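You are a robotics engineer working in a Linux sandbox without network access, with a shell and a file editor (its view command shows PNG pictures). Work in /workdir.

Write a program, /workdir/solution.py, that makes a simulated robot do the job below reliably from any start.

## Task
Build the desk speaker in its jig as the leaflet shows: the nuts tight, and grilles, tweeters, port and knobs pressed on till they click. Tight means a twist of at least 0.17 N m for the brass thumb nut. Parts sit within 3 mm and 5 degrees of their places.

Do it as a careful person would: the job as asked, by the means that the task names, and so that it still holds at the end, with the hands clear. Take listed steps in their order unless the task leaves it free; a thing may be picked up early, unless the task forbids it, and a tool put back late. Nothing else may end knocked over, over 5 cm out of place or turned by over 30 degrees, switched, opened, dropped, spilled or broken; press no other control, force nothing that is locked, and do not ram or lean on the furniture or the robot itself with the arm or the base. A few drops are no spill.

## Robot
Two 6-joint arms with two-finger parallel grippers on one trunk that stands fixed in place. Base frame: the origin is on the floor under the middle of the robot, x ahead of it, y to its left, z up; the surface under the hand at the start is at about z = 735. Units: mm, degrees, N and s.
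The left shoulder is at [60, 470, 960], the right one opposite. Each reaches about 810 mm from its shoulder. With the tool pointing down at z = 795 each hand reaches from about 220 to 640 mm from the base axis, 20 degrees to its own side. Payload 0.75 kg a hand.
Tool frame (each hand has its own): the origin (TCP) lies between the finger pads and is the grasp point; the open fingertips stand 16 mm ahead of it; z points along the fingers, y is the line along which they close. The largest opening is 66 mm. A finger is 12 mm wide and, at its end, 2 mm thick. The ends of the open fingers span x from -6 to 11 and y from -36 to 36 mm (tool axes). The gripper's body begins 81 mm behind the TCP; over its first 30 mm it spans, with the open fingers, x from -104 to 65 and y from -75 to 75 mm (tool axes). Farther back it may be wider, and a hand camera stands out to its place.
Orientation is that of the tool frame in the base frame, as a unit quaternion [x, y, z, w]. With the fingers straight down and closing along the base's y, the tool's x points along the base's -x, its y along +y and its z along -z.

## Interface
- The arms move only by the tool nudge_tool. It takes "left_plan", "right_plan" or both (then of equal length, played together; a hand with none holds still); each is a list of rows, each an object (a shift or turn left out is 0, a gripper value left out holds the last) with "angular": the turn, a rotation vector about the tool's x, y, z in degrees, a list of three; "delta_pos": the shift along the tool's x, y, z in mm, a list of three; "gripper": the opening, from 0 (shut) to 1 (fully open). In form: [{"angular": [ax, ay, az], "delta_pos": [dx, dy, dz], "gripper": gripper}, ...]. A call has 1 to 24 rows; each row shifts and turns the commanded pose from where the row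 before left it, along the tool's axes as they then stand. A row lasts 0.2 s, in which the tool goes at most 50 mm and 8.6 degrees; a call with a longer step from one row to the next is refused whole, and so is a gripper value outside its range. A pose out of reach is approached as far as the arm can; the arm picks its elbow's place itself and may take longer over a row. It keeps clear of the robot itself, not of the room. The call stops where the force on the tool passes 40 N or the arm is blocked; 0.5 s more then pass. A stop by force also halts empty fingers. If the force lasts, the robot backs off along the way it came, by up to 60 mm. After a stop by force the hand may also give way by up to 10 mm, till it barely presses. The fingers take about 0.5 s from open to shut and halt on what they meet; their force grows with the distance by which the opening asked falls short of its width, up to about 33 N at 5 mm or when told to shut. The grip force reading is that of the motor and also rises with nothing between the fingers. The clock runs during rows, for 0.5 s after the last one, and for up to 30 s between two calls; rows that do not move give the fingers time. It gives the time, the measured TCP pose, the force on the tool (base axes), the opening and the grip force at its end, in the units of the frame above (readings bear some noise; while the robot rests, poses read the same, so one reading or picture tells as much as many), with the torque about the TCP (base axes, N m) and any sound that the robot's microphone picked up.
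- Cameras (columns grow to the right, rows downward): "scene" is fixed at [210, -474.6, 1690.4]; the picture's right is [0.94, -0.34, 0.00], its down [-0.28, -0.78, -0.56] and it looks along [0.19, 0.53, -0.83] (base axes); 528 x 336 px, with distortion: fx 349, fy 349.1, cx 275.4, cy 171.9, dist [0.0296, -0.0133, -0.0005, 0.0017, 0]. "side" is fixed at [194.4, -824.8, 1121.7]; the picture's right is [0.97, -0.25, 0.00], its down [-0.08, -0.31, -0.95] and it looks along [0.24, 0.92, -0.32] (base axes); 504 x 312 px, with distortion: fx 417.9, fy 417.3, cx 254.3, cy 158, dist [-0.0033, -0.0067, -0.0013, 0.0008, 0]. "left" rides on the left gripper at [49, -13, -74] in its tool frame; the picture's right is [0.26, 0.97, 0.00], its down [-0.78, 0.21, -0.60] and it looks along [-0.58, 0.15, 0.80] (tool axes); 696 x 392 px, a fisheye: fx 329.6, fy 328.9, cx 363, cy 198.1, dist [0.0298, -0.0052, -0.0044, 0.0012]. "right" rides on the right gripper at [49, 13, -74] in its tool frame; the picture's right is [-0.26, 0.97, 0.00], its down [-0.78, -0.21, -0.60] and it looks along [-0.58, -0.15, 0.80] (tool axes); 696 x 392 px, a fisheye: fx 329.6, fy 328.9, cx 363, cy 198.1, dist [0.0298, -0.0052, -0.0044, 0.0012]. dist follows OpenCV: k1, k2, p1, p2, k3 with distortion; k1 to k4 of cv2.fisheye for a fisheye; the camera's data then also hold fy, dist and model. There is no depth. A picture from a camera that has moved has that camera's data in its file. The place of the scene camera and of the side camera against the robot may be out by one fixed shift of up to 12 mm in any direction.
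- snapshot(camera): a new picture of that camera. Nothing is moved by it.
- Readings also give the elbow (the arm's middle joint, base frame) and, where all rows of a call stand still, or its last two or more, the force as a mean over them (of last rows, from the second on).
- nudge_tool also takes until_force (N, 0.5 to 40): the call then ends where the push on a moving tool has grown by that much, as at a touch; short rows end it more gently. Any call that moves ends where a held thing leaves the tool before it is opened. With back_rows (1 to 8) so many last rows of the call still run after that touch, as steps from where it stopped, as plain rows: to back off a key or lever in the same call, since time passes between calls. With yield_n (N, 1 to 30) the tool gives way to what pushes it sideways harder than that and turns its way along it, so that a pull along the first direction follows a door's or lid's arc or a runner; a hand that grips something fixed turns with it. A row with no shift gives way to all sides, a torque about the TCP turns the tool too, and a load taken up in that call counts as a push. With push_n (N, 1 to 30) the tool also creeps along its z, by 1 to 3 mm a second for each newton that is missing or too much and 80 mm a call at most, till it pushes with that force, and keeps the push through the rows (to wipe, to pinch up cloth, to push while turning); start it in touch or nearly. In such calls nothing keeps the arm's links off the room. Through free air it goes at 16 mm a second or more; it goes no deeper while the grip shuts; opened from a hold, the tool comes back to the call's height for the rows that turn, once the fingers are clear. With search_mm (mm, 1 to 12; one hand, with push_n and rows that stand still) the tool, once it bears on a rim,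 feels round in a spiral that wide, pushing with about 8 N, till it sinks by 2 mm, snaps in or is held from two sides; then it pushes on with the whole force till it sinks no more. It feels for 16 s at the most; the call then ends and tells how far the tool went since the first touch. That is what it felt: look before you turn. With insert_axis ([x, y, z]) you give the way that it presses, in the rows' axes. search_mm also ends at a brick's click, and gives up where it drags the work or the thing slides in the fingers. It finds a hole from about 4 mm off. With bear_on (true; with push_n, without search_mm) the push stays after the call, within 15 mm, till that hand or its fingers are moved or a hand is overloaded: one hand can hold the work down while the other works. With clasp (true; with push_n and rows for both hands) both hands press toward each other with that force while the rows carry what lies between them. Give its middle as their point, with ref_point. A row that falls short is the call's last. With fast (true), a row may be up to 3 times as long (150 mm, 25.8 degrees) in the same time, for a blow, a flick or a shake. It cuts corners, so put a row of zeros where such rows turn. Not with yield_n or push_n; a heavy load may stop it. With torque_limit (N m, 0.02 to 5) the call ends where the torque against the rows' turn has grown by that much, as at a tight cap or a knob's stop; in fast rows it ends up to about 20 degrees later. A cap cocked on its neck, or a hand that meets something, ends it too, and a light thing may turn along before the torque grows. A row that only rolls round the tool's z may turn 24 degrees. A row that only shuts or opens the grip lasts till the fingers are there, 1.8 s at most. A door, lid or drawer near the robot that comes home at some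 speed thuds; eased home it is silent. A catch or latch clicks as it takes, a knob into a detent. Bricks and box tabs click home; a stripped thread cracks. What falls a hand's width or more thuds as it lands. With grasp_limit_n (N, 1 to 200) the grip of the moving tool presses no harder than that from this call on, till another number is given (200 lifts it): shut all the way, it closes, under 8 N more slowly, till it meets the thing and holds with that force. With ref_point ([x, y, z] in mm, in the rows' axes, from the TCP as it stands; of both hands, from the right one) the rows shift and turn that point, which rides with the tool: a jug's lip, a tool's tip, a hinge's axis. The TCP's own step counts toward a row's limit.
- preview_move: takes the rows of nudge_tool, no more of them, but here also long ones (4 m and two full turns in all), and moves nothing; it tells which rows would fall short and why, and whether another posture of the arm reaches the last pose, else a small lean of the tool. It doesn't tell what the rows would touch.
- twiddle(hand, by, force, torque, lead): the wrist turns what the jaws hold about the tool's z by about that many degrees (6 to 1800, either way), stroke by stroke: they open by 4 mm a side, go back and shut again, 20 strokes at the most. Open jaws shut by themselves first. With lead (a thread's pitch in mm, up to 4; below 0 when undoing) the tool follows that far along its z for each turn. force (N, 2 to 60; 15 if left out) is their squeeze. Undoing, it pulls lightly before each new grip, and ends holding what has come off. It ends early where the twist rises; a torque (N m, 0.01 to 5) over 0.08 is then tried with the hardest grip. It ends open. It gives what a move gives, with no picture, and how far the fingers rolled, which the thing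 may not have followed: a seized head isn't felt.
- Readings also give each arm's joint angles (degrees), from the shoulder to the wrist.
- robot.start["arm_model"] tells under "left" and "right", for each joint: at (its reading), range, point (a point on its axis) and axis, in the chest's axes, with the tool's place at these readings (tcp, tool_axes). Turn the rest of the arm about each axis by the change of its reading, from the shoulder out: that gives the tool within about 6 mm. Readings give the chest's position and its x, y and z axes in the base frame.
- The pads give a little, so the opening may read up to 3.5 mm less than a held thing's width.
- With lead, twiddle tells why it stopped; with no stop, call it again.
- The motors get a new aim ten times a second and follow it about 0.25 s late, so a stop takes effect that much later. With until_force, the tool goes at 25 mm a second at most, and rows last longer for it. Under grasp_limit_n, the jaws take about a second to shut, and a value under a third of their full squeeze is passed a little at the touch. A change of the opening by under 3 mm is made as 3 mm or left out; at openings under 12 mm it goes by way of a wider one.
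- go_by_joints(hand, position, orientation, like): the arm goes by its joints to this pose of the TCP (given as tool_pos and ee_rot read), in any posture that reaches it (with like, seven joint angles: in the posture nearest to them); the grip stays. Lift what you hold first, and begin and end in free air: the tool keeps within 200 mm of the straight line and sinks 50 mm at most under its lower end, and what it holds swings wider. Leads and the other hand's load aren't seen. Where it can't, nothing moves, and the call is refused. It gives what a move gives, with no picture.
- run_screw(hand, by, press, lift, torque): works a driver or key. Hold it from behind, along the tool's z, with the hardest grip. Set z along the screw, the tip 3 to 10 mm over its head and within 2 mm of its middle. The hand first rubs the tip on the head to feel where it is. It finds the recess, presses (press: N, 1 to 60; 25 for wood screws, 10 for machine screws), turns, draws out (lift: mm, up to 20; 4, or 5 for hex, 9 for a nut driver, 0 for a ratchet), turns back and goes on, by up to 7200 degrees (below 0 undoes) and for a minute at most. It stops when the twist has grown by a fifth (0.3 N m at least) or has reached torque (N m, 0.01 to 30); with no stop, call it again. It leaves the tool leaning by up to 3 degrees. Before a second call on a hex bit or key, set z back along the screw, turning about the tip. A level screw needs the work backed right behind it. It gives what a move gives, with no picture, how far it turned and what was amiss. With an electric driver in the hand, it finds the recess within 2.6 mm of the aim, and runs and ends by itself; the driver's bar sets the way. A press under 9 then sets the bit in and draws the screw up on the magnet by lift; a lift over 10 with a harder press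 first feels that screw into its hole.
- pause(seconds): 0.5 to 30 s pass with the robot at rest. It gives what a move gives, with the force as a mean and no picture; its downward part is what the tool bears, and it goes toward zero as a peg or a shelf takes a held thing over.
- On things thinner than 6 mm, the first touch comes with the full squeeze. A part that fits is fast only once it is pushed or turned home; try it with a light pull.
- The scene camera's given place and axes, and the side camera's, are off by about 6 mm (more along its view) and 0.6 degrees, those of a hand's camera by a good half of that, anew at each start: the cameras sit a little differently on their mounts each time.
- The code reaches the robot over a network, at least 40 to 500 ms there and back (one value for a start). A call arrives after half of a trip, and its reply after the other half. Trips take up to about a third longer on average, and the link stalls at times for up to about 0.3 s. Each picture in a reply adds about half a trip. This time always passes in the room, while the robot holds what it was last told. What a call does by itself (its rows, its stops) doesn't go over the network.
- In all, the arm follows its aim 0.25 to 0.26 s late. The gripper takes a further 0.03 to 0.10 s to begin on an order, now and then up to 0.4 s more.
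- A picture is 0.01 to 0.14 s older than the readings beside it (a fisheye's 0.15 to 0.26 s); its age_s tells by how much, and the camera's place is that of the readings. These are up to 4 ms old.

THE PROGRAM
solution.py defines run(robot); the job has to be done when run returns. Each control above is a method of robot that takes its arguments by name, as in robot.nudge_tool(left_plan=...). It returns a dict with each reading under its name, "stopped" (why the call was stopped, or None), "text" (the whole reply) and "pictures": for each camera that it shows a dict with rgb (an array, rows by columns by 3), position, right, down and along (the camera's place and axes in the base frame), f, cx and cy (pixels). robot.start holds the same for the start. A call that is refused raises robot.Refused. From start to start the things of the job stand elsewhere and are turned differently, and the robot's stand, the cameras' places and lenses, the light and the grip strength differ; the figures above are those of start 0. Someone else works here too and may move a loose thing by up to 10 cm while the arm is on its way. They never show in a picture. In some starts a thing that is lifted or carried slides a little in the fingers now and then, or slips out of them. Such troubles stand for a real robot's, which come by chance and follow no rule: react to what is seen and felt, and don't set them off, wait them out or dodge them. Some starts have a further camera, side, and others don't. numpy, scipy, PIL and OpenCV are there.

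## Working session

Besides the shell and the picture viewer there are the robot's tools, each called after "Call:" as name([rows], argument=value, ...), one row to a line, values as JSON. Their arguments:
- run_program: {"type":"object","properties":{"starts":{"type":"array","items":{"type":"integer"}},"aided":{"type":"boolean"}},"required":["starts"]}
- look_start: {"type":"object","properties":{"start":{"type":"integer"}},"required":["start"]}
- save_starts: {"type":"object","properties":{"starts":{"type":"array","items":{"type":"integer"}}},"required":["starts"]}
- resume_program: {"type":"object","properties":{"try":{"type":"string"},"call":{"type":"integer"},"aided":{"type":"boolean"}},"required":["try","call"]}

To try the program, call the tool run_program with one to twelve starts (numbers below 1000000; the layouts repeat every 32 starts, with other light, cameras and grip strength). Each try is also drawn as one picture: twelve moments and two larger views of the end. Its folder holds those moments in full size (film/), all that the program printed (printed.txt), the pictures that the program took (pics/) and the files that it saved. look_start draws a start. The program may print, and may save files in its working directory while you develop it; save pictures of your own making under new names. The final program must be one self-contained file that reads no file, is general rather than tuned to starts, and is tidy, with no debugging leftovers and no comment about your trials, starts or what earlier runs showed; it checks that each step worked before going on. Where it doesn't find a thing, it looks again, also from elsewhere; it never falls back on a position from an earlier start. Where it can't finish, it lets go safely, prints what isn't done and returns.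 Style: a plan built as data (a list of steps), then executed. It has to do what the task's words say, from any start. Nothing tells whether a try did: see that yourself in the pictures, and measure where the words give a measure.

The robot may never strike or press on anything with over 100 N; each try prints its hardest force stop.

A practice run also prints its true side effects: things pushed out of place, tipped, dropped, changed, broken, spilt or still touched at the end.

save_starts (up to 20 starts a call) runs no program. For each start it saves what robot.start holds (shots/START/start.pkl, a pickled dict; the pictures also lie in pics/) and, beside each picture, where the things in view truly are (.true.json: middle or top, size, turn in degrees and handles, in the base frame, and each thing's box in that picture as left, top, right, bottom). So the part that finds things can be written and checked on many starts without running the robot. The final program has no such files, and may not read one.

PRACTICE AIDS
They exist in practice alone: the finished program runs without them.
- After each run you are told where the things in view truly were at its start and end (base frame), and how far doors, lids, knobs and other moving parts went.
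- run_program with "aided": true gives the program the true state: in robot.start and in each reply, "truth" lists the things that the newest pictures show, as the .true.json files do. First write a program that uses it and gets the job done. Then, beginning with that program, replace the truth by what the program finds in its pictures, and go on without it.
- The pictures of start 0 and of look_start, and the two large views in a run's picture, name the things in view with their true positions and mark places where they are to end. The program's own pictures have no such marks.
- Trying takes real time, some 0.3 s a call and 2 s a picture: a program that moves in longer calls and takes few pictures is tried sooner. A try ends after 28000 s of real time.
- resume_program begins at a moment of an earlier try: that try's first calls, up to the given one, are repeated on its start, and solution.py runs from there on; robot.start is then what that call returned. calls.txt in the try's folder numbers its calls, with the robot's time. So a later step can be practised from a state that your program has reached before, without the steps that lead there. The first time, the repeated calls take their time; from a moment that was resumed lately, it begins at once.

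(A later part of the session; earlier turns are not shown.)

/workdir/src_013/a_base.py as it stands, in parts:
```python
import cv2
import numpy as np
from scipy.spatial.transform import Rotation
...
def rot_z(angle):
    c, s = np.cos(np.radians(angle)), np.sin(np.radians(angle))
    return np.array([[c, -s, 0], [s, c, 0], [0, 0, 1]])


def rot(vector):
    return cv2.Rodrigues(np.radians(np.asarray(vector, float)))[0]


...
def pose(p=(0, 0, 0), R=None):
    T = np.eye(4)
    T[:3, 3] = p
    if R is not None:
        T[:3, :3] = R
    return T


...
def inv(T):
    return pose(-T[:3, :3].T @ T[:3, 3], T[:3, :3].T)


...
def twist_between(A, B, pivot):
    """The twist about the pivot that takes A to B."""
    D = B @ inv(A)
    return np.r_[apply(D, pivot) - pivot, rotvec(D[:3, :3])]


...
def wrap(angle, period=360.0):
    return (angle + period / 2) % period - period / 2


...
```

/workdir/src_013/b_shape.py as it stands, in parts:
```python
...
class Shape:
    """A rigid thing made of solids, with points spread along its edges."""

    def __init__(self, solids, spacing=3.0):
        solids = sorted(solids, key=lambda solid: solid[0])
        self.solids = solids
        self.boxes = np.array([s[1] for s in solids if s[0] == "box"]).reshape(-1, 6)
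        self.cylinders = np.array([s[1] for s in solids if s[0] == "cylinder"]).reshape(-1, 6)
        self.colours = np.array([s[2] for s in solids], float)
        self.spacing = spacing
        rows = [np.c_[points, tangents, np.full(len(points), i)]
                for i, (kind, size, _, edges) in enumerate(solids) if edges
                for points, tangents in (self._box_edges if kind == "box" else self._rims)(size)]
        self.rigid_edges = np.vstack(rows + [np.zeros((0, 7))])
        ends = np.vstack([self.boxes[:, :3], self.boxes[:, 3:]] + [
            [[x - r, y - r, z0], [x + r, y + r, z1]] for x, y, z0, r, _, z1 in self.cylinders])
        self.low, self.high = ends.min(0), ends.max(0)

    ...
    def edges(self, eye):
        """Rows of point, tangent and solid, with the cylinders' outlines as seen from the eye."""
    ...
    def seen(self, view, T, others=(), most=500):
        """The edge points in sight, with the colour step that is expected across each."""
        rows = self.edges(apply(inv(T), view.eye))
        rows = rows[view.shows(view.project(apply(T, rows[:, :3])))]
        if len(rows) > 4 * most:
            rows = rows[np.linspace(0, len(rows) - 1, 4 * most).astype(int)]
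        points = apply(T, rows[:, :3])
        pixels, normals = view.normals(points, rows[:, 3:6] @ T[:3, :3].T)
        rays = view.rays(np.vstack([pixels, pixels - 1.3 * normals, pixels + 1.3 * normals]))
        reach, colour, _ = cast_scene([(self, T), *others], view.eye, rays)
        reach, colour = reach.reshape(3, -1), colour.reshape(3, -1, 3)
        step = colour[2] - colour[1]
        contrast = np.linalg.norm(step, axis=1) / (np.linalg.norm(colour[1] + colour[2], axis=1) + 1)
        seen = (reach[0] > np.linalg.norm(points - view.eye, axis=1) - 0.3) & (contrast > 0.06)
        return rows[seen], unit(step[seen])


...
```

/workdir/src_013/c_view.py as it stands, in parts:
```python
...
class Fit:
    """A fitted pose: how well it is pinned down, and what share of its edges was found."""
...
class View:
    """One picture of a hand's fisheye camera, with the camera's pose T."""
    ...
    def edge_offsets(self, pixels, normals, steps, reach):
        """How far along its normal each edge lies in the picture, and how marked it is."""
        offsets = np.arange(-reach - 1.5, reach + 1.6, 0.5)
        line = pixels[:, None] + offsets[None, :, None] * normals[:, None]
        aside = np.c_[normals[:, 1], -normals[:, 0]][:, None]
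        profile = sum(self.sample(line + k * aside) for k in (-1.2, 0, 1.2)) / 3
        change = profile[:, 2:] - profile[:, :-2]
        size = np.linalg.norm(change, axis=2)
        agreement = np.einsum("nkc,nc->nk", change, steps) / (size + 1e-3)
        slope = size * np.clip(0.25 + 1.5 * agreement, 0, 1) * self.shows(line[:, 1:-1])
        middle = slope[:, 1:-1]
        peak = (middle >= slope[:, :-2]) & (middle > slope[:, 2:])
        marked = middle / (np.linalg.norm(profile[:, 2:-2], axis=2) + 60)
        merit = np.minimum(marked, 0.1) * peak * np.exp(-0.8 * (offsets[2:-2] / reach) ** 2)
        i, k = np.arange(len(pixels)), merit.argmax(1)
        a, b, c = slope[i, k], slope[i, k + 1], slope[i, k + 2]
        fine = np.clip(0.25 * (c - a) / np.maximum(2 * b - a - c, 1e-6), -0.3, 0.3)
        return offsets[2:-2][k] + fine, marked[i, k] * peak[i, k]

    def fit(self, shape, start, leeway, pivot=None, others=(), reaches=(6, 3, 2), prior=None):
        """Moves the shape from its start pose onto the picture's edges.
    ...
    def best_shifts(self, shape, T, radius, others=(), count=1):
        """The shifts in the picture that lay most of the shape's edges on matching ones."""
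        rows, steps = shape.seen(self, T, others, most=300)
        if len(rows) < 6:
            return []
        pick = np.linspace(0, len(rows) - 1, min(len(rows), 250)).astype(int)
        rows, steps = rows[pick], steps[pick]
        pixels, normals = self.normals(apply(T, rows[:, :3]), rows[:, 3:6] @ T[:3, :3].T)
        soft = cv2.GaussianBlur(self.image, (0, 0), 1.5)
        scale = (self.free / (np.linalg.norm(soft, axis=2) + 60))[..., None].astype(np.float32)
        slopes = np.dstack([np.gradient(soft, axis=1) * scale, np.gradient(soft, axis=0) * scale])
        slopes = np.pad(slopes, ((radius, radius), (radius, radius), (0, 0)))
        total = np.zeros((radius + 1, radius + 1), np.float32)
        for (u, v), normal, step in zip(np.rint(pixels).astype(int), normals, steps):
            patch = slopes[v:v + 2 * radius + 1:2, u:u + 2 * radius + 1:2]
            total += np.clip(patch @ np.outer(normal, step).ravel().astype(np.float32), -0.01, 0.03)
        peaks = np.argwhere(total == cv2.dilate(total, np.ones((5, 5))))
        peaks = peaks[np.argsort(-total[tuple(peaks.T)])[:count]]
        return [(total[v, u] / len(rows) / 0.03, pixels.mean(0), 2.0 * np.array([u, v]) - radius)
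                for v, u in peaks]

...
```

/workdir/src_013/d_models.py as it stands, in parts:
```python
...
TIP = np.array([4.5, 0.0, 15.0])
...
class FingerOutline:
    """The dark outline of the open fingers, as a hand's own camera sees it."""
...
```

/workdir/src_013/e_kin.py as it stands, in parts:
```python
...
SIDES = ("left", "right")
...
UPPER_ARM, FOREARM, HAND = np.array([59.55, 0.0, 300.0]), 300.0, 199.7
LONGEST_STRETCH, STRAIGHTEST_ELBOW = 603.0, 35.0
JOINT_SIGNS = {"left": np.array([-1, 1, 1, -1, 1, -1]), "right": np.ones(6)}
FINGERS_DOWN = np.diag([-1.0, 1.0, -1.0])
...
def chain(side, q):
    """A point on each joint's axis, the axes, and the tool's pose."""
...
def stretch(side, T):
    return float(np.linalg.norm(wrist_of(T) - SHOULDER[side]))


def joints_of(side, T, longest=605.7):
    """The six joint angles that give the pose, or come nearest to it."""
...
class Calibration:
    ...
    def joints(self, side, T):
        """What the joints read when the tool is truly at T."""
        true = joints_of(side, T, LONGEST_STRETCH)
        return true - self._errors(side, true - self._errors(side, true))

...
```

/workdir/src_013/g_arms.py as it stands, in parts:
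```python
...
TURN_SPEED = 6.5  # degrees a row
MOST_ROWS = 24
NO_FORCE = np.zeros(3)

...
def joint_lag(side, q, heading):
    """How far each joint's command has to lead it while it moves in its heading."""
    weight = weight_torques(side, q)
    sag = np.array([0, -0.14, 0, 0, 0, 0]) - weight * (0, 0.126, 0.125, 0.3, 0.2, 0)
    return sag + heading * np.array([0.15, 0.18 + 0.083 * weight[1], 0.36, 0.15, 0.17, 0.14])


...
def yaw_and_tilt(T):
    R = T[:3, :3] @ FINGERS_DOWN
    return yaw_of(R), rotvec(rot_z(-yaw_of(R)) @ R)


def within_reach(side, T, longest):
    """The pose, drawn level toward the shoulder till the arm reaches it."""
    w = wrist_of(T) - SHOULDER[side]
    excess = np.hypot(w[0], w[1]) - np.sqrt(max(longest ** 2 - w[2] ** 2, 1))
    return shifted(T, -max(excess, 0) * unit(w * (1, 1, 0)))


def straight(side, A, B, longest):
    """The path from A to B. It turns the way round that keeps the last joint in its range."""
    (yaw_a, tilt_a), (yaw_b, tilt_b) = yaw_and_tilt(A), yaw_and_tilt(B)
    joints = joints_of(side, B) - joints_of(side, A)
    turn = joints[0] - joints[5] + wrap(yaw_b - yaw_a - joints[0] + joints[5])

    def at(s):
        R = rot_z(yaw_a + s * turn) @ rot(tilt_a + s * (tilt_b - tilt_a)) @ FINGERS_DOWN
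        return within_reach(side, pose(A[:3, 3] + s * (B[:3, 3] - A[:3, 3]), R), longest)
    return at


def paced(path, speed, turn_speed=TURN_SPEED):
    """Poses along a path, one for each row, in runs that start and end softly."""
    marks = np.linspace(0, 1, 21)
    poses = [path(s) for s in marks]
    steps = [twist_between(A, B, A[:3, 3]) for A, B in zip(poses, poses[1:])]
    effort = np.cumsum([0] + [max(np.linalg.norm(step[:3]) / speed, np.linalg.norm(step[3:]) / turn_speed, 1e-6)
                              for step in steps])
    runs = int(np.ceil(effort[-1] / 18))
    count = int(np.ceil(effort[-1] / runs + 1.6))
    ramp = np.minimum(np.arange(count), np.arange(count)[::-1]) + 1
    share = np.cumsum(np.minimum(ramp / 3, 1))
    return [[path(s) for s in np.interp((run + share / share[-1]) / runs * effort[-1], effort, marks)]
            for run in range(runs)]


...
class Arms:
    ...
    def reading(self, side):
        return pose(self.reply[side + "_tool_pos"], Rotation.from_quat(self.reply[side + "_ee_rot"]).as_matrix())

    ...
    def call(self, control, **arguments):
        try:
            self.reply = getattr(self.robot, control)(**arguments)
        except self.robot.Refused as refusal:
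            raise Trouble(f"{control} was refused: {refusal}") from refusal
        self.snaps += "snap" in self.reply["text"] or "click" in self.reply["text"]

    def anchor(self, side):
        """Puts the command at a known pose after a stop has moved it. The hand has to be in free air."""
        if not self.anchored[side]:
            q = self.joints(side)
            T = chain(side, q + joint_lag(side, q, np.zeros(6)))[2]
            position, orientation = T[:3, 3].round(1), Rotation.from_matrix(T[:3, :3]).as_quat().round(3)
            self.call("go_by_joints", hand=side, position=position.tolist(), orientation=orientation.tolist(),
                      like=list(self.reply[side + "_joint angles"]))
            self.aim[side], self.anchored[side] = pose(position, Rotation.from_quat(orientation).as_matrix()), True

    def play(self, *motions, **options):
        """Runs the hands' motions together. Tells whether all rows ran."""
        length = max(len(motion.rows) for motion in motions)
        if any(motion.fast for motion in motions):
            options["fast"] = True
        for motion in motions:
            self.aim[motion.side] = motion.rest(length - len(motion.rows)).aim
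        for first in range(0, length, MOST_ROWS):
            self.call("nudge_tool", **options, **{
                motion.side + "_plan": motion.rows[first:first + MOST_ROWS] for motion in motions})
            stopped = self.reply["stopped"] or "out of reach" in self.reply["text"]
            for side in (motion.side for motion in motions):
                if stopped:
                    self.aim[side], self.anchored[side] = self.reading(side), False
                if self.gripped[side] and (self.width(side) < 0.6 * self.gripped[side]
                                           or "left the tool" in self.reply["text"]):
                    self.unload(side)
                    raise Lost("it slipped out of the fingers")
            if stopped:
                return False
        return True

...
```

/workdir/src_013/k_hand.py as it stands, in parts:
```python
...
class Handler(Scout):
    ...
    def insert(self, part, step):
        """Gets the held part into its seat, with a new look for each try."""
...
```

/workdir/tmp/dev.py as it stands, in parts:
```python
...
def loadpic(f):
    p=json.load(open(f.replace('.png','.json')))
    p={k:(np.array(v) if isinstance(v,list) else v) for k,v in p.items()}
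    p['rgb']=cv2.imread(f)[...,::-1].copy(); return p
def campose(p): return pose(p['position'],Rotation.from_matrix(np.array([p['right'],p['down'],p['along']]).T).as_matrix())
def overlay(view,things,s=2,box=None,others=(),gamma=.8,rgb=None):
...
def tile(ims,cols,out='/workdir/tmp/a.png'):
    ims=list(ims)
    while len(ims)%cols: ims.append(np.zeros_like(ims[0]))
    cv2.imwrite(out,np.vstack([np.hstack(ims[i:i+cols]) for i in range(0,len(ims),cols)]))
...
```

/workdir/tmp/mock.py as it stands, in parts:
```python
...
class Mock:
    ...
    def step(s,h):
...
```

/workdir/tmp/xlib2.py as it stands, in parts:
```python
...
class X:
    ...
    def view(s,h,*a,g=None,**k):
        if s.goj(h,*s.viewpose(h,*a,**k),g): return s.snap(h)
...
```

```bash
cd /workdir; python tmp/ct.py 013_start9 | sed -n 3p | cut -c900- | sed -E 's/ t[0-9]+\/-?0\.0[0-9]//g' | cut -c1-1500; python tmp/ct.py 013_start9 | sed -n 4p | sed -E 's/ t[0-9]+\/-?0\.0[0-9]//g; s/seat\(q[0-9.]+ [-0-9.]+ [-0-9.]+ ([-0-9.]+)[^)]*\)/z\1/g' | cut -c1-2500; grep -h " stroke " runs/013_start9/trace.txt | head -5; grep -h overtighten runs/013_*/trace.txt | head -30 | cut -c1-110
```

```text
0/0.08 seat(q0.65 0 1.0 -0.3 1.3 -0.1 0) seat(q0.52 0.3 1.7 -1.6 2.1 -0.6 0) t178/0.10 seat(q0.56 -0.3 0.8 0.1 1.6 0.6 0) t50/0.11 t82/0.12 seat(q0.58 0.1 0.9 -0.6 1.4 -0.2 0) t162/0.14 t170/0.24 t175/0.26 t183/0.36 seat(q0.89 -0.1 0.8 0.2 0.9 -1.2 0)
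262 463s nut 11.0 screw_on right 32 90 [357.1 -149.2 735.0] -30.0 [532.7 -42.0 813.0] 89.7 sight(q0.86 -1.4 -1.8 -0.5 0) sight(q0.85 -0.7 0.3 0.7 0) shut22.4 L L L f9/7 f3/6 s6 |283 first stroke 90 [-0.6 1.1 5.1 0.4 0.5 -90.6] -0.1| |284 pulled 0.5| z1.1 st(6.2 -0.01) z0 st(6.2 -0.01) z-0.2 st(6.0 -0.03) z-0.2 st(5.9 -0.03) z-0.3 st(5.7 -0.01) z-0.3 st(5.5 -0.00) z-0.2 st(5.3 -0.04) z-0.5 st(5.0 -0.00) z-0.5 st(4.6 -0.06) z-0.2 st(4.4 0.02) z-0.3 st(4.2 -0.02) z-0.2 st(4.0 0.01) z-0.3 st(3.8 -0.02) z-0.3 st(3.6 -0.03) z-0.5 st(3.3 -0.03) z-0.3 st(3.1 -0.04) z-0.3 st(2.9 -0.03) z-0.4 st(2.6 0.03) z-0.3 st(2.4 -0.03) z-0.4 st(2.1 -0.07) z-0.3 st(1.9 -0.04) z-0.5 st(1.6 -0.03) z-0.3 st(1.3 0.03) z-0.3 st(1.1 -0.09) z0 st(1.1 -0.05) z-0.1 st(1.0 -0.10) z0 st(1.0 -0.06) z-0.1 st(1.0 -0.07) z-0.7 st(0.5 -0.03) z0.4 st(0.8 -0.04) z-0.3 st(0.6 -0.03) z0.3 st(0.8 -0.07) z0.2 st(1.0 -0.00) z-0.1 st(0.9 -0.02) z-0.1 st(0.9 0.03) z-0.2 st(0.8 0.03) z0.3 st(1.0 -0.09) z0 st(1.0 -0.05)
59 156s first stroke 225 [0.26 1.29 5.99 -0.59 0.35 135.3] 0.01
64 169s stroke 6.22 0.04 [0.11 -0.07 6.17 -0.49 0.20 135.5] 23.00 3.30
67 178s stroke 5.13 0.07 [0.03 0.05 5.52 -0.21 0.23 135.4] 23.10 3.50
70 187s stroke 4.04 0.08 [-0.23 -0.33 4.75 -0.49 0.42 135.2] 23.30 3.40
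283 507s first stroke 90 [-0.69 1.17 5.10 0.46 0.56 -90.6] -0.14
255 399s overtighten 179.12 0.36 [1.39 1.22 1.04 -0.39 -1.15 -176.7] 22.20
256 400s overtighten 182.12 0.45 [1.52 1.17 1.14 -0.25 -0.87 -179.4] 22.60
257 401s overtighten 185.12 0.44 [1.45 1.20 1.15 0.46 0.79 178.2] 22.60
258 402s overtighten 188.12 0.48 [1.54 1.13 1.04 0.58 0.99 175.3] 22.60
259 403s overtighten 191.12 0.49 [1.33 1.32 1.21 0.48 1.02 172.2] 22.60
260 404s overtighten 194.12 0.42 [1.52 1.46 1.10 0.42 1.01 168.6] 22.90
261 406s overtighten 197.12 0.37 [1.54 1.52 0.90 0.47 0.93 165.6] 23.30
262 407s overtighten 200.12 0.34 [1.58 1.56 0.81 0.53 0.76 162.0] 23.70
263 408s overtighten 203.12 0.33 [1.74 1.99 0.55 0.15 0.70 159.3] 23.70
264 409s overtighten 206.12 0.25 [1.67 1.52 0.62 0.62 0.70 155.5] 23.70
265 410s overtighten 209.12 0.23 [1.51 1.31 0.49 0.62 0.66 152.7] 23.70
266 411s overtighten 212.12 0.19 [1.64 1.52 0.53 0.40 0.58 149.3] 23.70
267 412s overtighten 215.12 0.09 [1.46 1.05 0.52 0.45 0.68 145.7] 23.70
268 413s overtighten 218.12 0.09 [1.39 0.98 0.81 0.28 0.65 142.8] 23.70
```

```bash
cd /workdir; awk '$1>=285' runs/013_start16/trace.txt | grep -v -E "feed|SAID" | cut -c1-130 | head -40; ls runs/013_start16/ | grep -E "^o0(2[89]|3)" | tr '\n' ' '; cat tmp/ov.py; grep -i "pad" runs/013_start16/*.txt | grep -v trace.txt | cut -c1-400 | head
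```

```text
285 566s places [([0.4, 0.25], [240.0, 268.0])]
285 566s look for divider [328.9 367.1 734.3] True [239.9 268.2 740.1]
285 566s LEG pad 9.56 set_down left 0 0 [545.3 293.3 735.0] 5.29 [288.9 0.00 735.0] -90.00
287 572s sight pad 0.80 90 0.78 [-1.30 0.91 0.44 -0.12 0.36 0.54]
289 577s down [0.26 -1.46 0.55]
290 578s shut 42.20 2.70 [0.73 -1.17 1.15]
299 596s LEG pad 4.45 lay_in right 0 0 [287.8 -0.36 735.0] 89.84 [478.3 -157.4 743.1] -0.42
303 607s sight pad 0.57 64 0.55 [-0.49 -5.43 0.34 0.84 -0.03 0.78]
305 612s down [0.94 -0.70 0.51]
306 614s shut 38.60 3.70 [1.40 -0.56 2.77]
311 623s host 0.78 333 [0.83 -0.71 0.20 -0.02 -0.13 0.03]
311 623s line up [1.37 -1.76 -2.32 0.06 -0.35 -0.17]
323 645s host 0.73 522 [0.20 -0.84 0.74 -0.06 -0.44 0.05]
323 645s seated pad 0.77 87 0.70 [2.99 0.06 -0.25 -0.79 0.32 -0.25]
323 645s CHECK pad [2.99 0.06 -0.25 -0.79 0.32 -0.25]
323 645s LEG pad 6.01 lay_in left 16 0 [544.6 383.5 735.0] -14.85 [479.5 11.6 743.1] -0.42
326 653s sight pad 0.78 88 0.74 [-1.46 0.50 0.01 -0.18 -0.42 0.65]
328 658s down [0.00 -0.44 0.39]
329 660s shut 39.80 3.90 [1.95 -1.62 1.51]
334 668s host 0.54 146 [0.20 -0.78 0.95 0.18 -0.08 -0.18]
334 668s line up [0.37 0.79 -3.23 0.37 -0.03 0.10]
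348 692s host 0.65 480 [0.18 -0.49 0.71 0.09 -0.08 -0.27]
348 692s seated pad 0.84 80 0.73 [4.14 -0.93 -0.95 0.47 -0.31 -0.09]
348 692s CHECK pad [4.14 -0.93 -0.95 0.47 -0.31 -0.09]
o0282_stray.jpg o0285_stray.jpg o0287_sight.jpg o0303_sight.jpg o0311_host.jpg o0323_host.jpg o0323_seated.jpg o0326_sight.jpg o0334_host.jpg o0348_host.jpg o0348_seated.jpg import sys,cv2,numpy as np
# ov.py run cols name... (overlay jpgs; optional crop via env C=x0,y0,x1,y1 ; scale S)
import os
run=sys.argv[1]; cols=int(sys.argv[2]); ims=[]
S=float(os.environ.get('S',0.6)); C=os.environ.get('C')
import glob
for n in sys.argv[3:]:
    r=run
    if '/' in n: r,n=n.split('/'); r=run.split('_')[0]+'_start'+r
    num,_,tag=n.partition('_')
    f=sorted(glob.glob(f'/workdir/runs/{r}/o{int(num):04d}_{tag}*.jpg'))[-1]
    im=cv2.imread(f)
    if C: x0,y0,x1,y1=map(int,C.split(',')); im=im[y0:y1,x0:x1]
    im=cv2.resize(im,None,fx=S,fy=S,interpolation=cv2.INTER_AREA)
    cv2.putText(im,r[-2:].strip('t')+' '+os.path.basename(f)[1:-4],(4,16),0,.5,(0,255,255),1,cv2.LINE_AA); ims.append(im)
while len(ims)%cols: ims.append(ims[0]*0)
cv2.imwrite('/workdir/tmp/a.png',np.vstack([np.hstack(ims[i:i+cols]) for i in range(0,len(ims),cols)]))
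```

```bash
cd /workdir; S=0.55 python tmp/ov.py 013_start16 2 326_sight 334_host 348_seated 311_host
```

```text
(no output)
```

View /workdir/tmp/a.png

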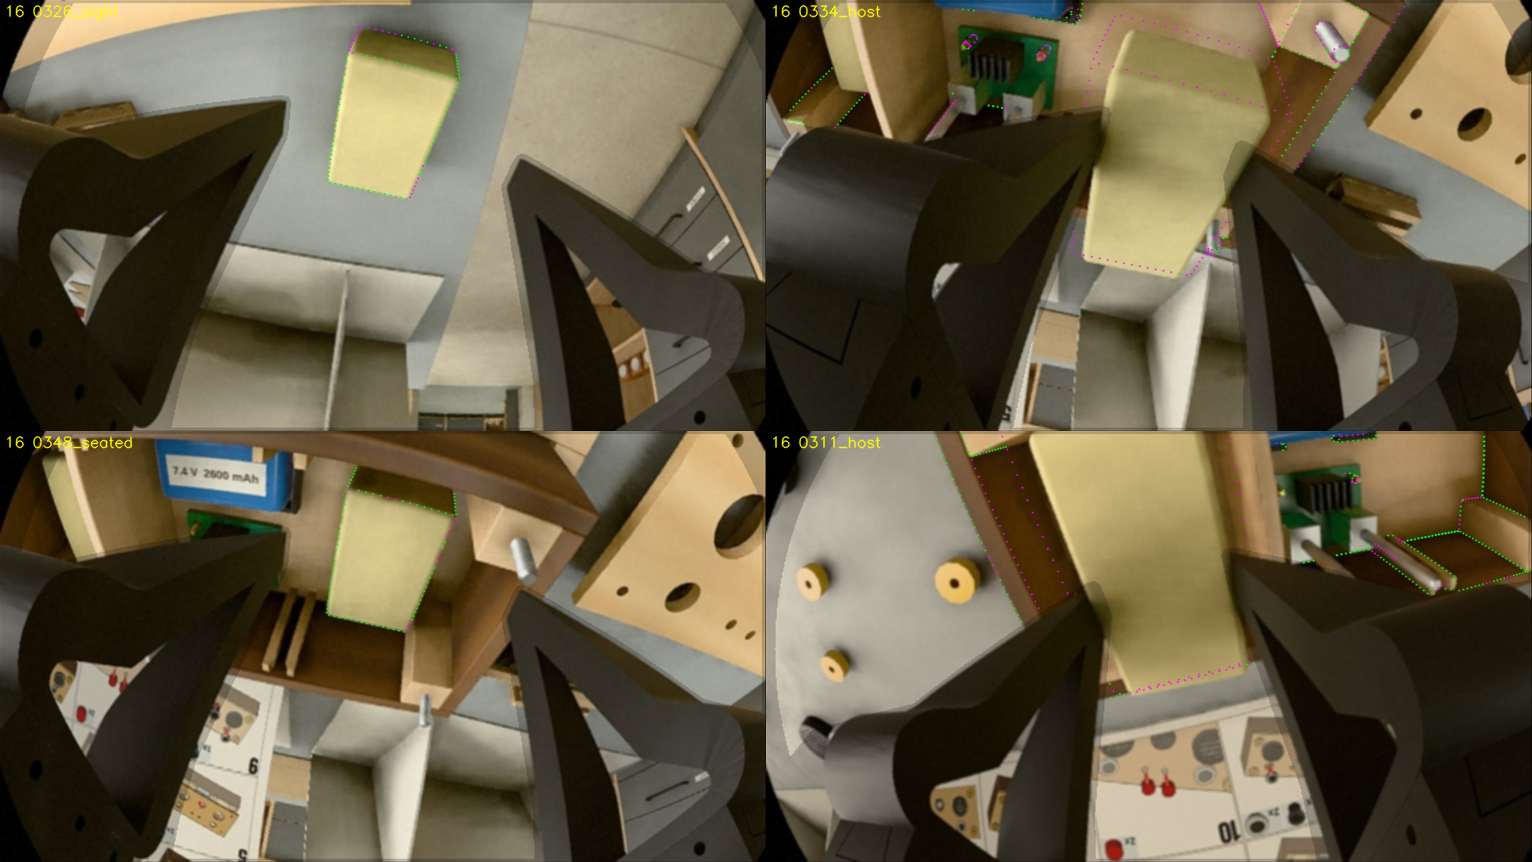

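```bash
cd /workdir; python - <<'EOF'
import re
def sub(f,a,b,n=1):
    s=open(f).read(); assert s.count(a)>=1,(f,a); 
    if n==1: assert s.count(a)==1,(f,a,s.count(a))
    open(f,'w').write(s.replace(a,b))
# polarity-free edges
f='src/b_shape.py'
sub(f,'''    """A rigid thing made of solids, with points spread along its edges."""

    def __init__(self, solids, spacing=3.0):''','''    """A rigid thing made of solids, with points spread along its edges.

    plain: it looks so like its surroundings that the light decides which side of an edge is the brighter."""

    def __init__(self, solids, spacing=3.0, plain=False):''')
sub(f,"self.spacing = spacing\n","self.spacing, self.plain = spacing, plain\n")
sub(f,'''with the colour step that is expected across each."""''','''with the colour step that is expected across each: zero for any."""''')
sub(f,'''        seen = (reach[0] > np.linalg.norm(points - view.eye, axis=1) - 0.3) & (contrast > 0.06)
''','''        seen = (reach[0] > np.linalg.norm(points - view.eye, axis=1) - 0.3) & (self.plain | (contrast > 0.06))
        step[self.plain & (contrast < 0.36)] = 0
''')
f='src/c_view.py'
sub(f,'''        agreement = np.einsum("nkc,nc->nk", change, steps) / (size + 1e-3)
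''','''        agreement = np.einsum("nkc,nc->nk", change, steps) / (size + 1e-3) + ~steps.any(1)[:, None]
''')
sub(f,'''            total += np.clip(patch @ np.outer(normal, step).ravel().astype(np.float32), -0.01, 0.03)
''','''            across = patch[..., :3] * np.float32(normal[0]) + patch[..., 3:] * np.float32(normal[1])
            total += np.clip(across @ np.float32(step) if step.any() else np.abs(across).sum(2) / 2, -0.01, 0.03)
''')
# paths
f='src/g_arms.py'
s=open(f).read()
a=s.index('def straight(');b=s.index('def paced(')
s=s[:a]+'''def strain(side, path):
    """By how many degrees a path takes the wrist nearer to its limits than it is at the ends."""
    roll, bend, spin = np.array([joints_of(side, path(s))[3:] for s in np.linspace(0, 1, 17)]).T
    excess = np.array([np.abs(roll) - MOST_ROLL, LEAST_BEND - bend, np.abs(np.unwrap(spin, period=360)) - MOST_SPIN])
    return np.maximum(excess.max(1) - np.maximum(excess[:, [0, -1]].max(1), 0), 0).sum() + 360 * (excess[2, -1] > 20)


def straight(side, A, B, longest):
    """The path from A to B. The hand turns the way round that its wrist allows, if need be pointing down meanwhile."""
    (yaw_a, tilt_a), (yaw_b, tilt_b) = yaw_and_tilt(A), yaw_and_tilt(B)

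    def path(turn, righting):
        def at(s):
            tilt = (tilt_a + s * (tilt_b - tilt_a)) * (1 - righting * np.sin(np.pi * s))
            R = rot_z(yaw_a + s * turn) @ rot(tilt) @ FINGERS_DOWN
            return within_reach(side, pose(A[:3, 3] + s * (B[:3, 3] - A[:3, 3]), R), longest)
        return at

    short = wrap(yaw_b - yaw_a)
    paths = [path(turn, righting) for turn in (short, short - np.copysign(360, short)) for righting in (0, 0.5, 1)]
    return paths[0] if strain(side, paths[0]) < 1 else min(paths, key=lambda at: round(strain(side, at)))


'''+s[b:]
s=s.replace('''MOST_ROWS = 24
''','''MOST_ROLL, LEAST_BEND, MOST_SPIN = 125.0, 22.0, 165.0  # of the wrist's three joints
MOST_ROWS = 24
''')
a=s.index('    def anchor(');b=s.index('    def play(')
s=s[:a]+'''    def anchor(self, side):
        """Puts the command at a known pose after a stop has moved it. The hand has to be in free air."""
        if self.anchored[side] and self.joints(side)[4] > 0:
            return
        q = joints_of(side, self.reading(side))
        T = chain(side, q + joint_lag(side, q, np.zeros(6)))[2]
        position, orientation = T[:3, 3].round(1), Rotation.from_matrix(T[:3, :3]).as_quat().round(3)
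        with suppress(Trouble):
            self.call("go_by_joints", hand=side, position=position.tolist(), orientation=orientation.tolist(),
                      like=np.insert(q * JOINT_SIGNS[side], 2, 0).round(1).tolist())
            self.aim[side], self.anchored[side] = pose(position, Rotation.from_quat(orientation).as_matrix()), True

'''+s[b:]
open(f,'w').write(s)
sub('src/a_base.py','import cv2\n','from contextlib import suppress\n\nimport cv2\n')
sub('src/e_kin.py','LONGEST_STRETCH, STRAIGHTEST_ELBOW = 603.0, 35.0','LONGEST_STRETCH, STRAIGHTEST_ELBOW = 603.5, 26.0')
EOF
python - <<'EOF'
exec(open('/workdir/tmp/dev.py').read())
for e in (15,19,22,25,26,30,35): print(e, stretch('left',chain('left',np.array([0,0,e,0,0,0.]))[2]))
print(np.__version__)
import scipy; print(scipy.__version__, sys.version)
EOF
grep -n -B8 -m1 REFUSED runs/013_start*/trace.txt | cut -c1-200 | head -30
```

```text
15 605.5249422720302
19 604.4601692970607
22 603.1782405763428
25 601.482962899692
26 600.8262077411603
30 597.7422313850669
35 592.8637757047072
2.3.5
1.16.1 3.13.15 (main, Aug  5 2026, 12:25:43) [GCC 15.3.0]
runs/013_start3/trace.txt-304-315 619s look for divider [334.3 -407.2 734.3] False [242.8 450.6 734.6]
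runs/013_start3/trace.txt-305-315 619s LEG divider 2.36 lay_in left 0 0 [242.8 450.6 734.6] -90.05 [484.1 74.8 743.1] 0.30
runs/013_start3/trace.txt-306-318 626s sight divider 0.28 70 0.18 [3.75 2.12 -0.54 0.01 -1.41 0.54]
runs/013_start3/trace.txt-307-318 626s LOST divider it is not where it was
runs/013_start3/trace.txt-308-321 632s places []
runs/013_start3/trace.txt-309-321 632s look for divider [242.8 450.6 734.6] False [570.4 493.9 735.0]
runs/013_start3/trace.txt-310-323 636s SAID nudge_tool None left hand out of reach, approached as far as the arm can: row 6 (row 6: the arm would meet the robot's body; short by 3.0 mm and 3.0 degrees
runs/013_start3/trace.txt-311-323 636s LEG pad 7.11 set_down left 0 0 [552.3 391.9 735.0] -4.33 [294.3 40.0 735.0] -90.00
runs/013_start3/trace.txt:312:324 636s REFUSED go_by_joints it found no way there; nothing moved
```

```bash
cd /workdir; ls runs/013_start12/pics | head -20 | tr '\n' ' '; cat > tmp/r1.py <<'EOF'
exec(open('/workdir/tmp/dev.py').read())
def fm(pics,given,starts):
    p=dict(pics[0],rgb=np.max([q['rgb'] for q in pics],0))
    view,fingers=View(p,given),FingerOutline(66)
    fits=[view.fit(fingers,pose(s),[2.5,2.5,2.5,.25,.25,.25],view.eye,(),(12,8,5,3,2),pose()) for s in starts]
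    best=max(fits,key=lambda f:f.share); return inv(best.T)@given,best.share,sum(f.share>best.share-.03 for f in fits),view
S1=[(x,y,z) for x in (0,-4,4) for y in (0,-3,3) for z in (-2,2)]
S2=[(x,y,z) for x in (0,-5,5) for y in (0,-3,3,-6,6) for z in (-3,3)]
ims=[]
for s in (0,2,3,5,7,9,12,16,17,18,23,24):
  run=f'013_start{s}'; st=pickle.load(open(f'/workdir/runs/{run}/log.pkl','rb'))[0]['start']
  for h in SIDES:
    pics=[loadpic(f) for f in sorted(glob.glob(f'/workdir/runs/{run}/pics/*_{h}.png'))[:4]]
    T=pose(st[h+'_tool_pos'],Rotation.from_quat(st[h+'_ee_rot']).as_matrix()); given=inv(T)@campose(pics[0])
    out=[]
    for P,S in ((pics[:1],S1),(pics,S1),(pics,S2)):
        m,sh,n,v=fm(P,given,S); out.append('%.2f n%2d %s'%(sh,n,' '.join('%5.1f'%x for x in twist_between(given,m,TIP)[:3])))
    print(s,h[0],' | '.join(out))
    if s in (12,9): v.T=m; ims.append(overlay(v,[(FingerOutline(66),pose())],1.2,(130,80,640,392),gamma=.6))
tile(ims,2)
EOF
python tmp/r1.py
```

```text
000_left.json 000_left.png 000_right.json 000_right.png 000_scene.json 000_scene.png 000_side.json 000_side.png 005_left.json 005_left.png 006_right.json 006_right.png 008_left.json 008_left.png 009_right.json 009_right.png 013_left.json 013_left.png 014_right.json 014_right.png 0 l 1.00 n 6   0.8   3.5   1.7 | 1.00 n 7   0.8   3.5   1.7 | 1.00 n12   0.8   3.5   1.7
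0 r 0.93 n 2   6.1   1.5  -2.5 | 1.00 n 3   6.1   1.5  -2.5 | 1.00 n 7   6.1   1.5  -2.5
2 l 0.98 n 9   0.0   2.9  -0.3 | 1.00 n12   0.0   2.8  -0.1 | 1.00 n 9   0.0   2.8  -0.1
2 r 0.88 n 7   3.3  -1.7  -5.4 | 1.00 n10   3.3  -1.6  -5.4 | 1.00 n 8   3.3  -1.6  -5.4
3 l 0.93 n 8   1.0  -1.0   1.4 | 1.00 n 9   1.0  -0.9   1.5 | 1.00 n13   1.0  -0.9   1.5
3 r 0.93 n 6   0.4  -0.3   1.7 | 1.00 n10   0.4  -0.4   1.8 | 1.00 n11   0.4  -0.4   1.8
5 l 0.86 n 2   5.8  -3.7  -2.8 | 1.00 n 3   5.8  -3.7  -2.7 | 1.00 n 4   5.8  -3.7  -2.7
5 r 0.97 n 3  -2.6   3.3  -1.6 | 1.00 n 4  -2.6   3.3  -1.6 | 1.00 n 7  -2.6   3.3  -1.6
7 l 0.93 n10   0.7   0.2  -1.9 | 1.00 n11   0.6   0.2  -1.8 | 1.00 n 9   0.6   0.2  -1.8
7 r 0.98 n 3   4.1   2.4  -5.4 | 1.00 n 4   4.0   2.4  -5.3 | 1.00 n 7   4.0   2.4  -5.3
9 l 0.94 n 8   0.8  -1.4  -0.9 | 0.99 n11   0.8  -1.4  -0.9 | 0.99 n10   0.8  -1.4  -0.9
9 r 0.89 n 6   0.3   1.3  -1.0 | 1.00 n 8   0.2   1.3  -0.8 | 1.00 n14   0.2   1.3  -0.8
12 l 0.82 n 6   4.6   2.2  -2.0 | 0.86 n 6   4.6   2.2  -2.0 | 0.86 n 8   4.6   2.2  -2.0
12 r 0.82 n 6  -4.1   1.5  -0.2 | 1.00 n 1  -2.2   4.5  -7.1 | 1.00 n 3  -2.2   4.5  -7.1
16 l 0.91 n 7  -4.9   0.3  -0.5 | 1.00 n 8  -4.9   0.3  -0.5 | 1.00 n 9  -4.9   0.3  -0.5
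16 r 0.97 n10  -2.1  -0.3  -0.5 | 1.00 n10  -2.1  -0.3  -0.5 | 1.00 n12  -2.1  -0.3  -0.5
17 l 0.98 n 4   3.1  -3.4  -2.4 | 1.00 n 4   3.1  -3.4  -2.2 | 1.00 n 6   3.1  -3.4  -2.2
17 r 0.94 n 5  -1.7   0.7  -4.7 | 1.00 n 6  -1.7   0.7  -4.7 | 1.00 n 7  -1.7   0.7  -4.7
18 l 0.95 n 4   4.0  -0.6  -5.5 | 1.00 n 6   4.0  -0.6  -5.5 | 1.00 n 6   4.0  -0.6  -5.5
18 r 0.91 n 9   1.4   0.2  -1.6 | 1.00 n11   1.3   0.2  -1.5 | 1.00 n 9   1.3   0.2  -1.5
23 l 0.93 n11  -1.0  -1.5   1.0 | 1.00 n14  -1.0  -1.5   1.0 | 1.00 n10  -1.0  -1.5   1.0
23 r 0.94 n 3  -4.5  -4.6  -2.9 | 1.00 n 3  -4.5  -4.6  -2.9 | 1.00 n 7  -4.5  -4.6  -2.9
24 l 0.94 n 2   5.5  -0.5  -6.8 | 0.99 n 2   5.5  -0.6  -6.8 | 0.99 n 3   5.5  -0.6  -6.8
24 r 0.89 n 1   2.3   4.3  -8.0 | 1.00 n 1   2.4   4.2  -8.0 | 1.00 n 3   2.4   4.2  -8.0
```

```bash
cd /workdir; cat > tmp/r1.py <<'EOF'
exec(open('/workdir/tmp/dev.py').read())
def fm(pics,given,reaches):
    p=dict(pics[0],rgb=np.max([q['rgb'] for q in pics],0))
    view,fingers=View(p,given),FingerOutline(66)
    grid=np.arange(-9,9.1,3); starts=sorted(((x,y,z) for x in grid for y in grid for z in grid),key=np.linalg.norm)
    best=Fit(pose())
    for n,s in enumerate(starts):
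        best=max(best,view.fit(fingers,pose(s),[3.5,3.5,3.5,.25,.25,.25],view.eye,(),reaches,pose()),key=lambda f:f.share)
        if best.share>.97: break
    return inv(best.T)@given,best.share,n,view
ims=[]
for s in (0,2,3,5,7,9,12,16,17,18,23,24):
  run=f'013_start{s}'; st=pickle.load(open(f'/workdir/runs/{run}/log.pkl','rb'))[0]['start']
  for h in SIDES:
    pics=[loadpic(f) for f in sorted(glob.glob(f'/workdir/runs/{run}/pics/*_{h}.png'))[:4]]
    T=pose(st[h+'_tool_pos'],Rotation.from_quat(st[h+'_ee_rot']).as_matrix()); given=inv(T)@campose(pics[0])
    out=[]
    for r in ((12,8,5,3,2),(8,5,3,2,2)):
        t=time.time(); m,sh,n,v=fm(pics,given,r); out.append('%.2f n%2d %s %.1fs'%(sh,n,' '.join('%5.1f'%x for x in twist_between(given,m,TIP)),time.time()-t))
    if s in (12,24,5,9): print(s,h[0],' | '.join(out))
    elif sh<.97: print('bad',s,h)
    if s in (12,): v.T=m; ims.append(overlay(v,[(FingerOutline(66),pose())],1.4,(130,80,640,392),gamma=.6))
tile(ims,2)
EOF
python tmp/r1.py
```

```text
5 l 1.00 n10   5.8  -3.7  -2.7  -0.1   0.4   0.1 0.1s | 1.00 n10   5.8  -3.7  -2.7  -0.1   0.5   0.1 0.1s
5 r 1.00 n 2  -2.6   3.3  -1.6  -0.3   0.2   0.1 0.0s | 1.00 n12  -2.6   3.3  -1.6  -0.3   0.3   0.1 0.1s
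9 l 0.99 n 0   0.8  -1.4  -0.9   0.1   0.1  -0.4 0.0s | 0.99 n 0   0.8  -1.4  -0.9   0.1   0.1  -0.3 0.0s
9 r 1.00 n 0   0.2   1.3  -0.8  -0.1  -0.0   0.1 0.0s | 1.00 n 0   0.2   1.3  -0.8  -0.1  -0.0   0.1 0.0s
12 l 1.00 n27   7.0  -1.0  -9.1  -0.3   0.1  -0.0 0.2s | 1.00 n27   7.0  -1.0  -9.1  -0.3   0.1  -0.0 0.1s
12 r 1.00 n12  -2.2   4.5  -7.1  -0.0  -0.2   0.1 0.1s | 1.00 n44  -2.2   4.5  -7.1  -0.0  -0.2   0.1 0.2s
24 l 0.99 n 1   5.5  -0.6  -6.9   0.0   0.4  -0.2 0.0s | 0.99 n 1   5.5  -0.6  -6.9   0.0   0.4  -0.2 0.0s
24 r 1.00 n 7   2.4   4.2  -8.0  -0.0  -0.1   0.2 0.1s | 1.00 n20   2.4   4.2  -8.0  -0.0  -0.1   0.2 0.1s
```

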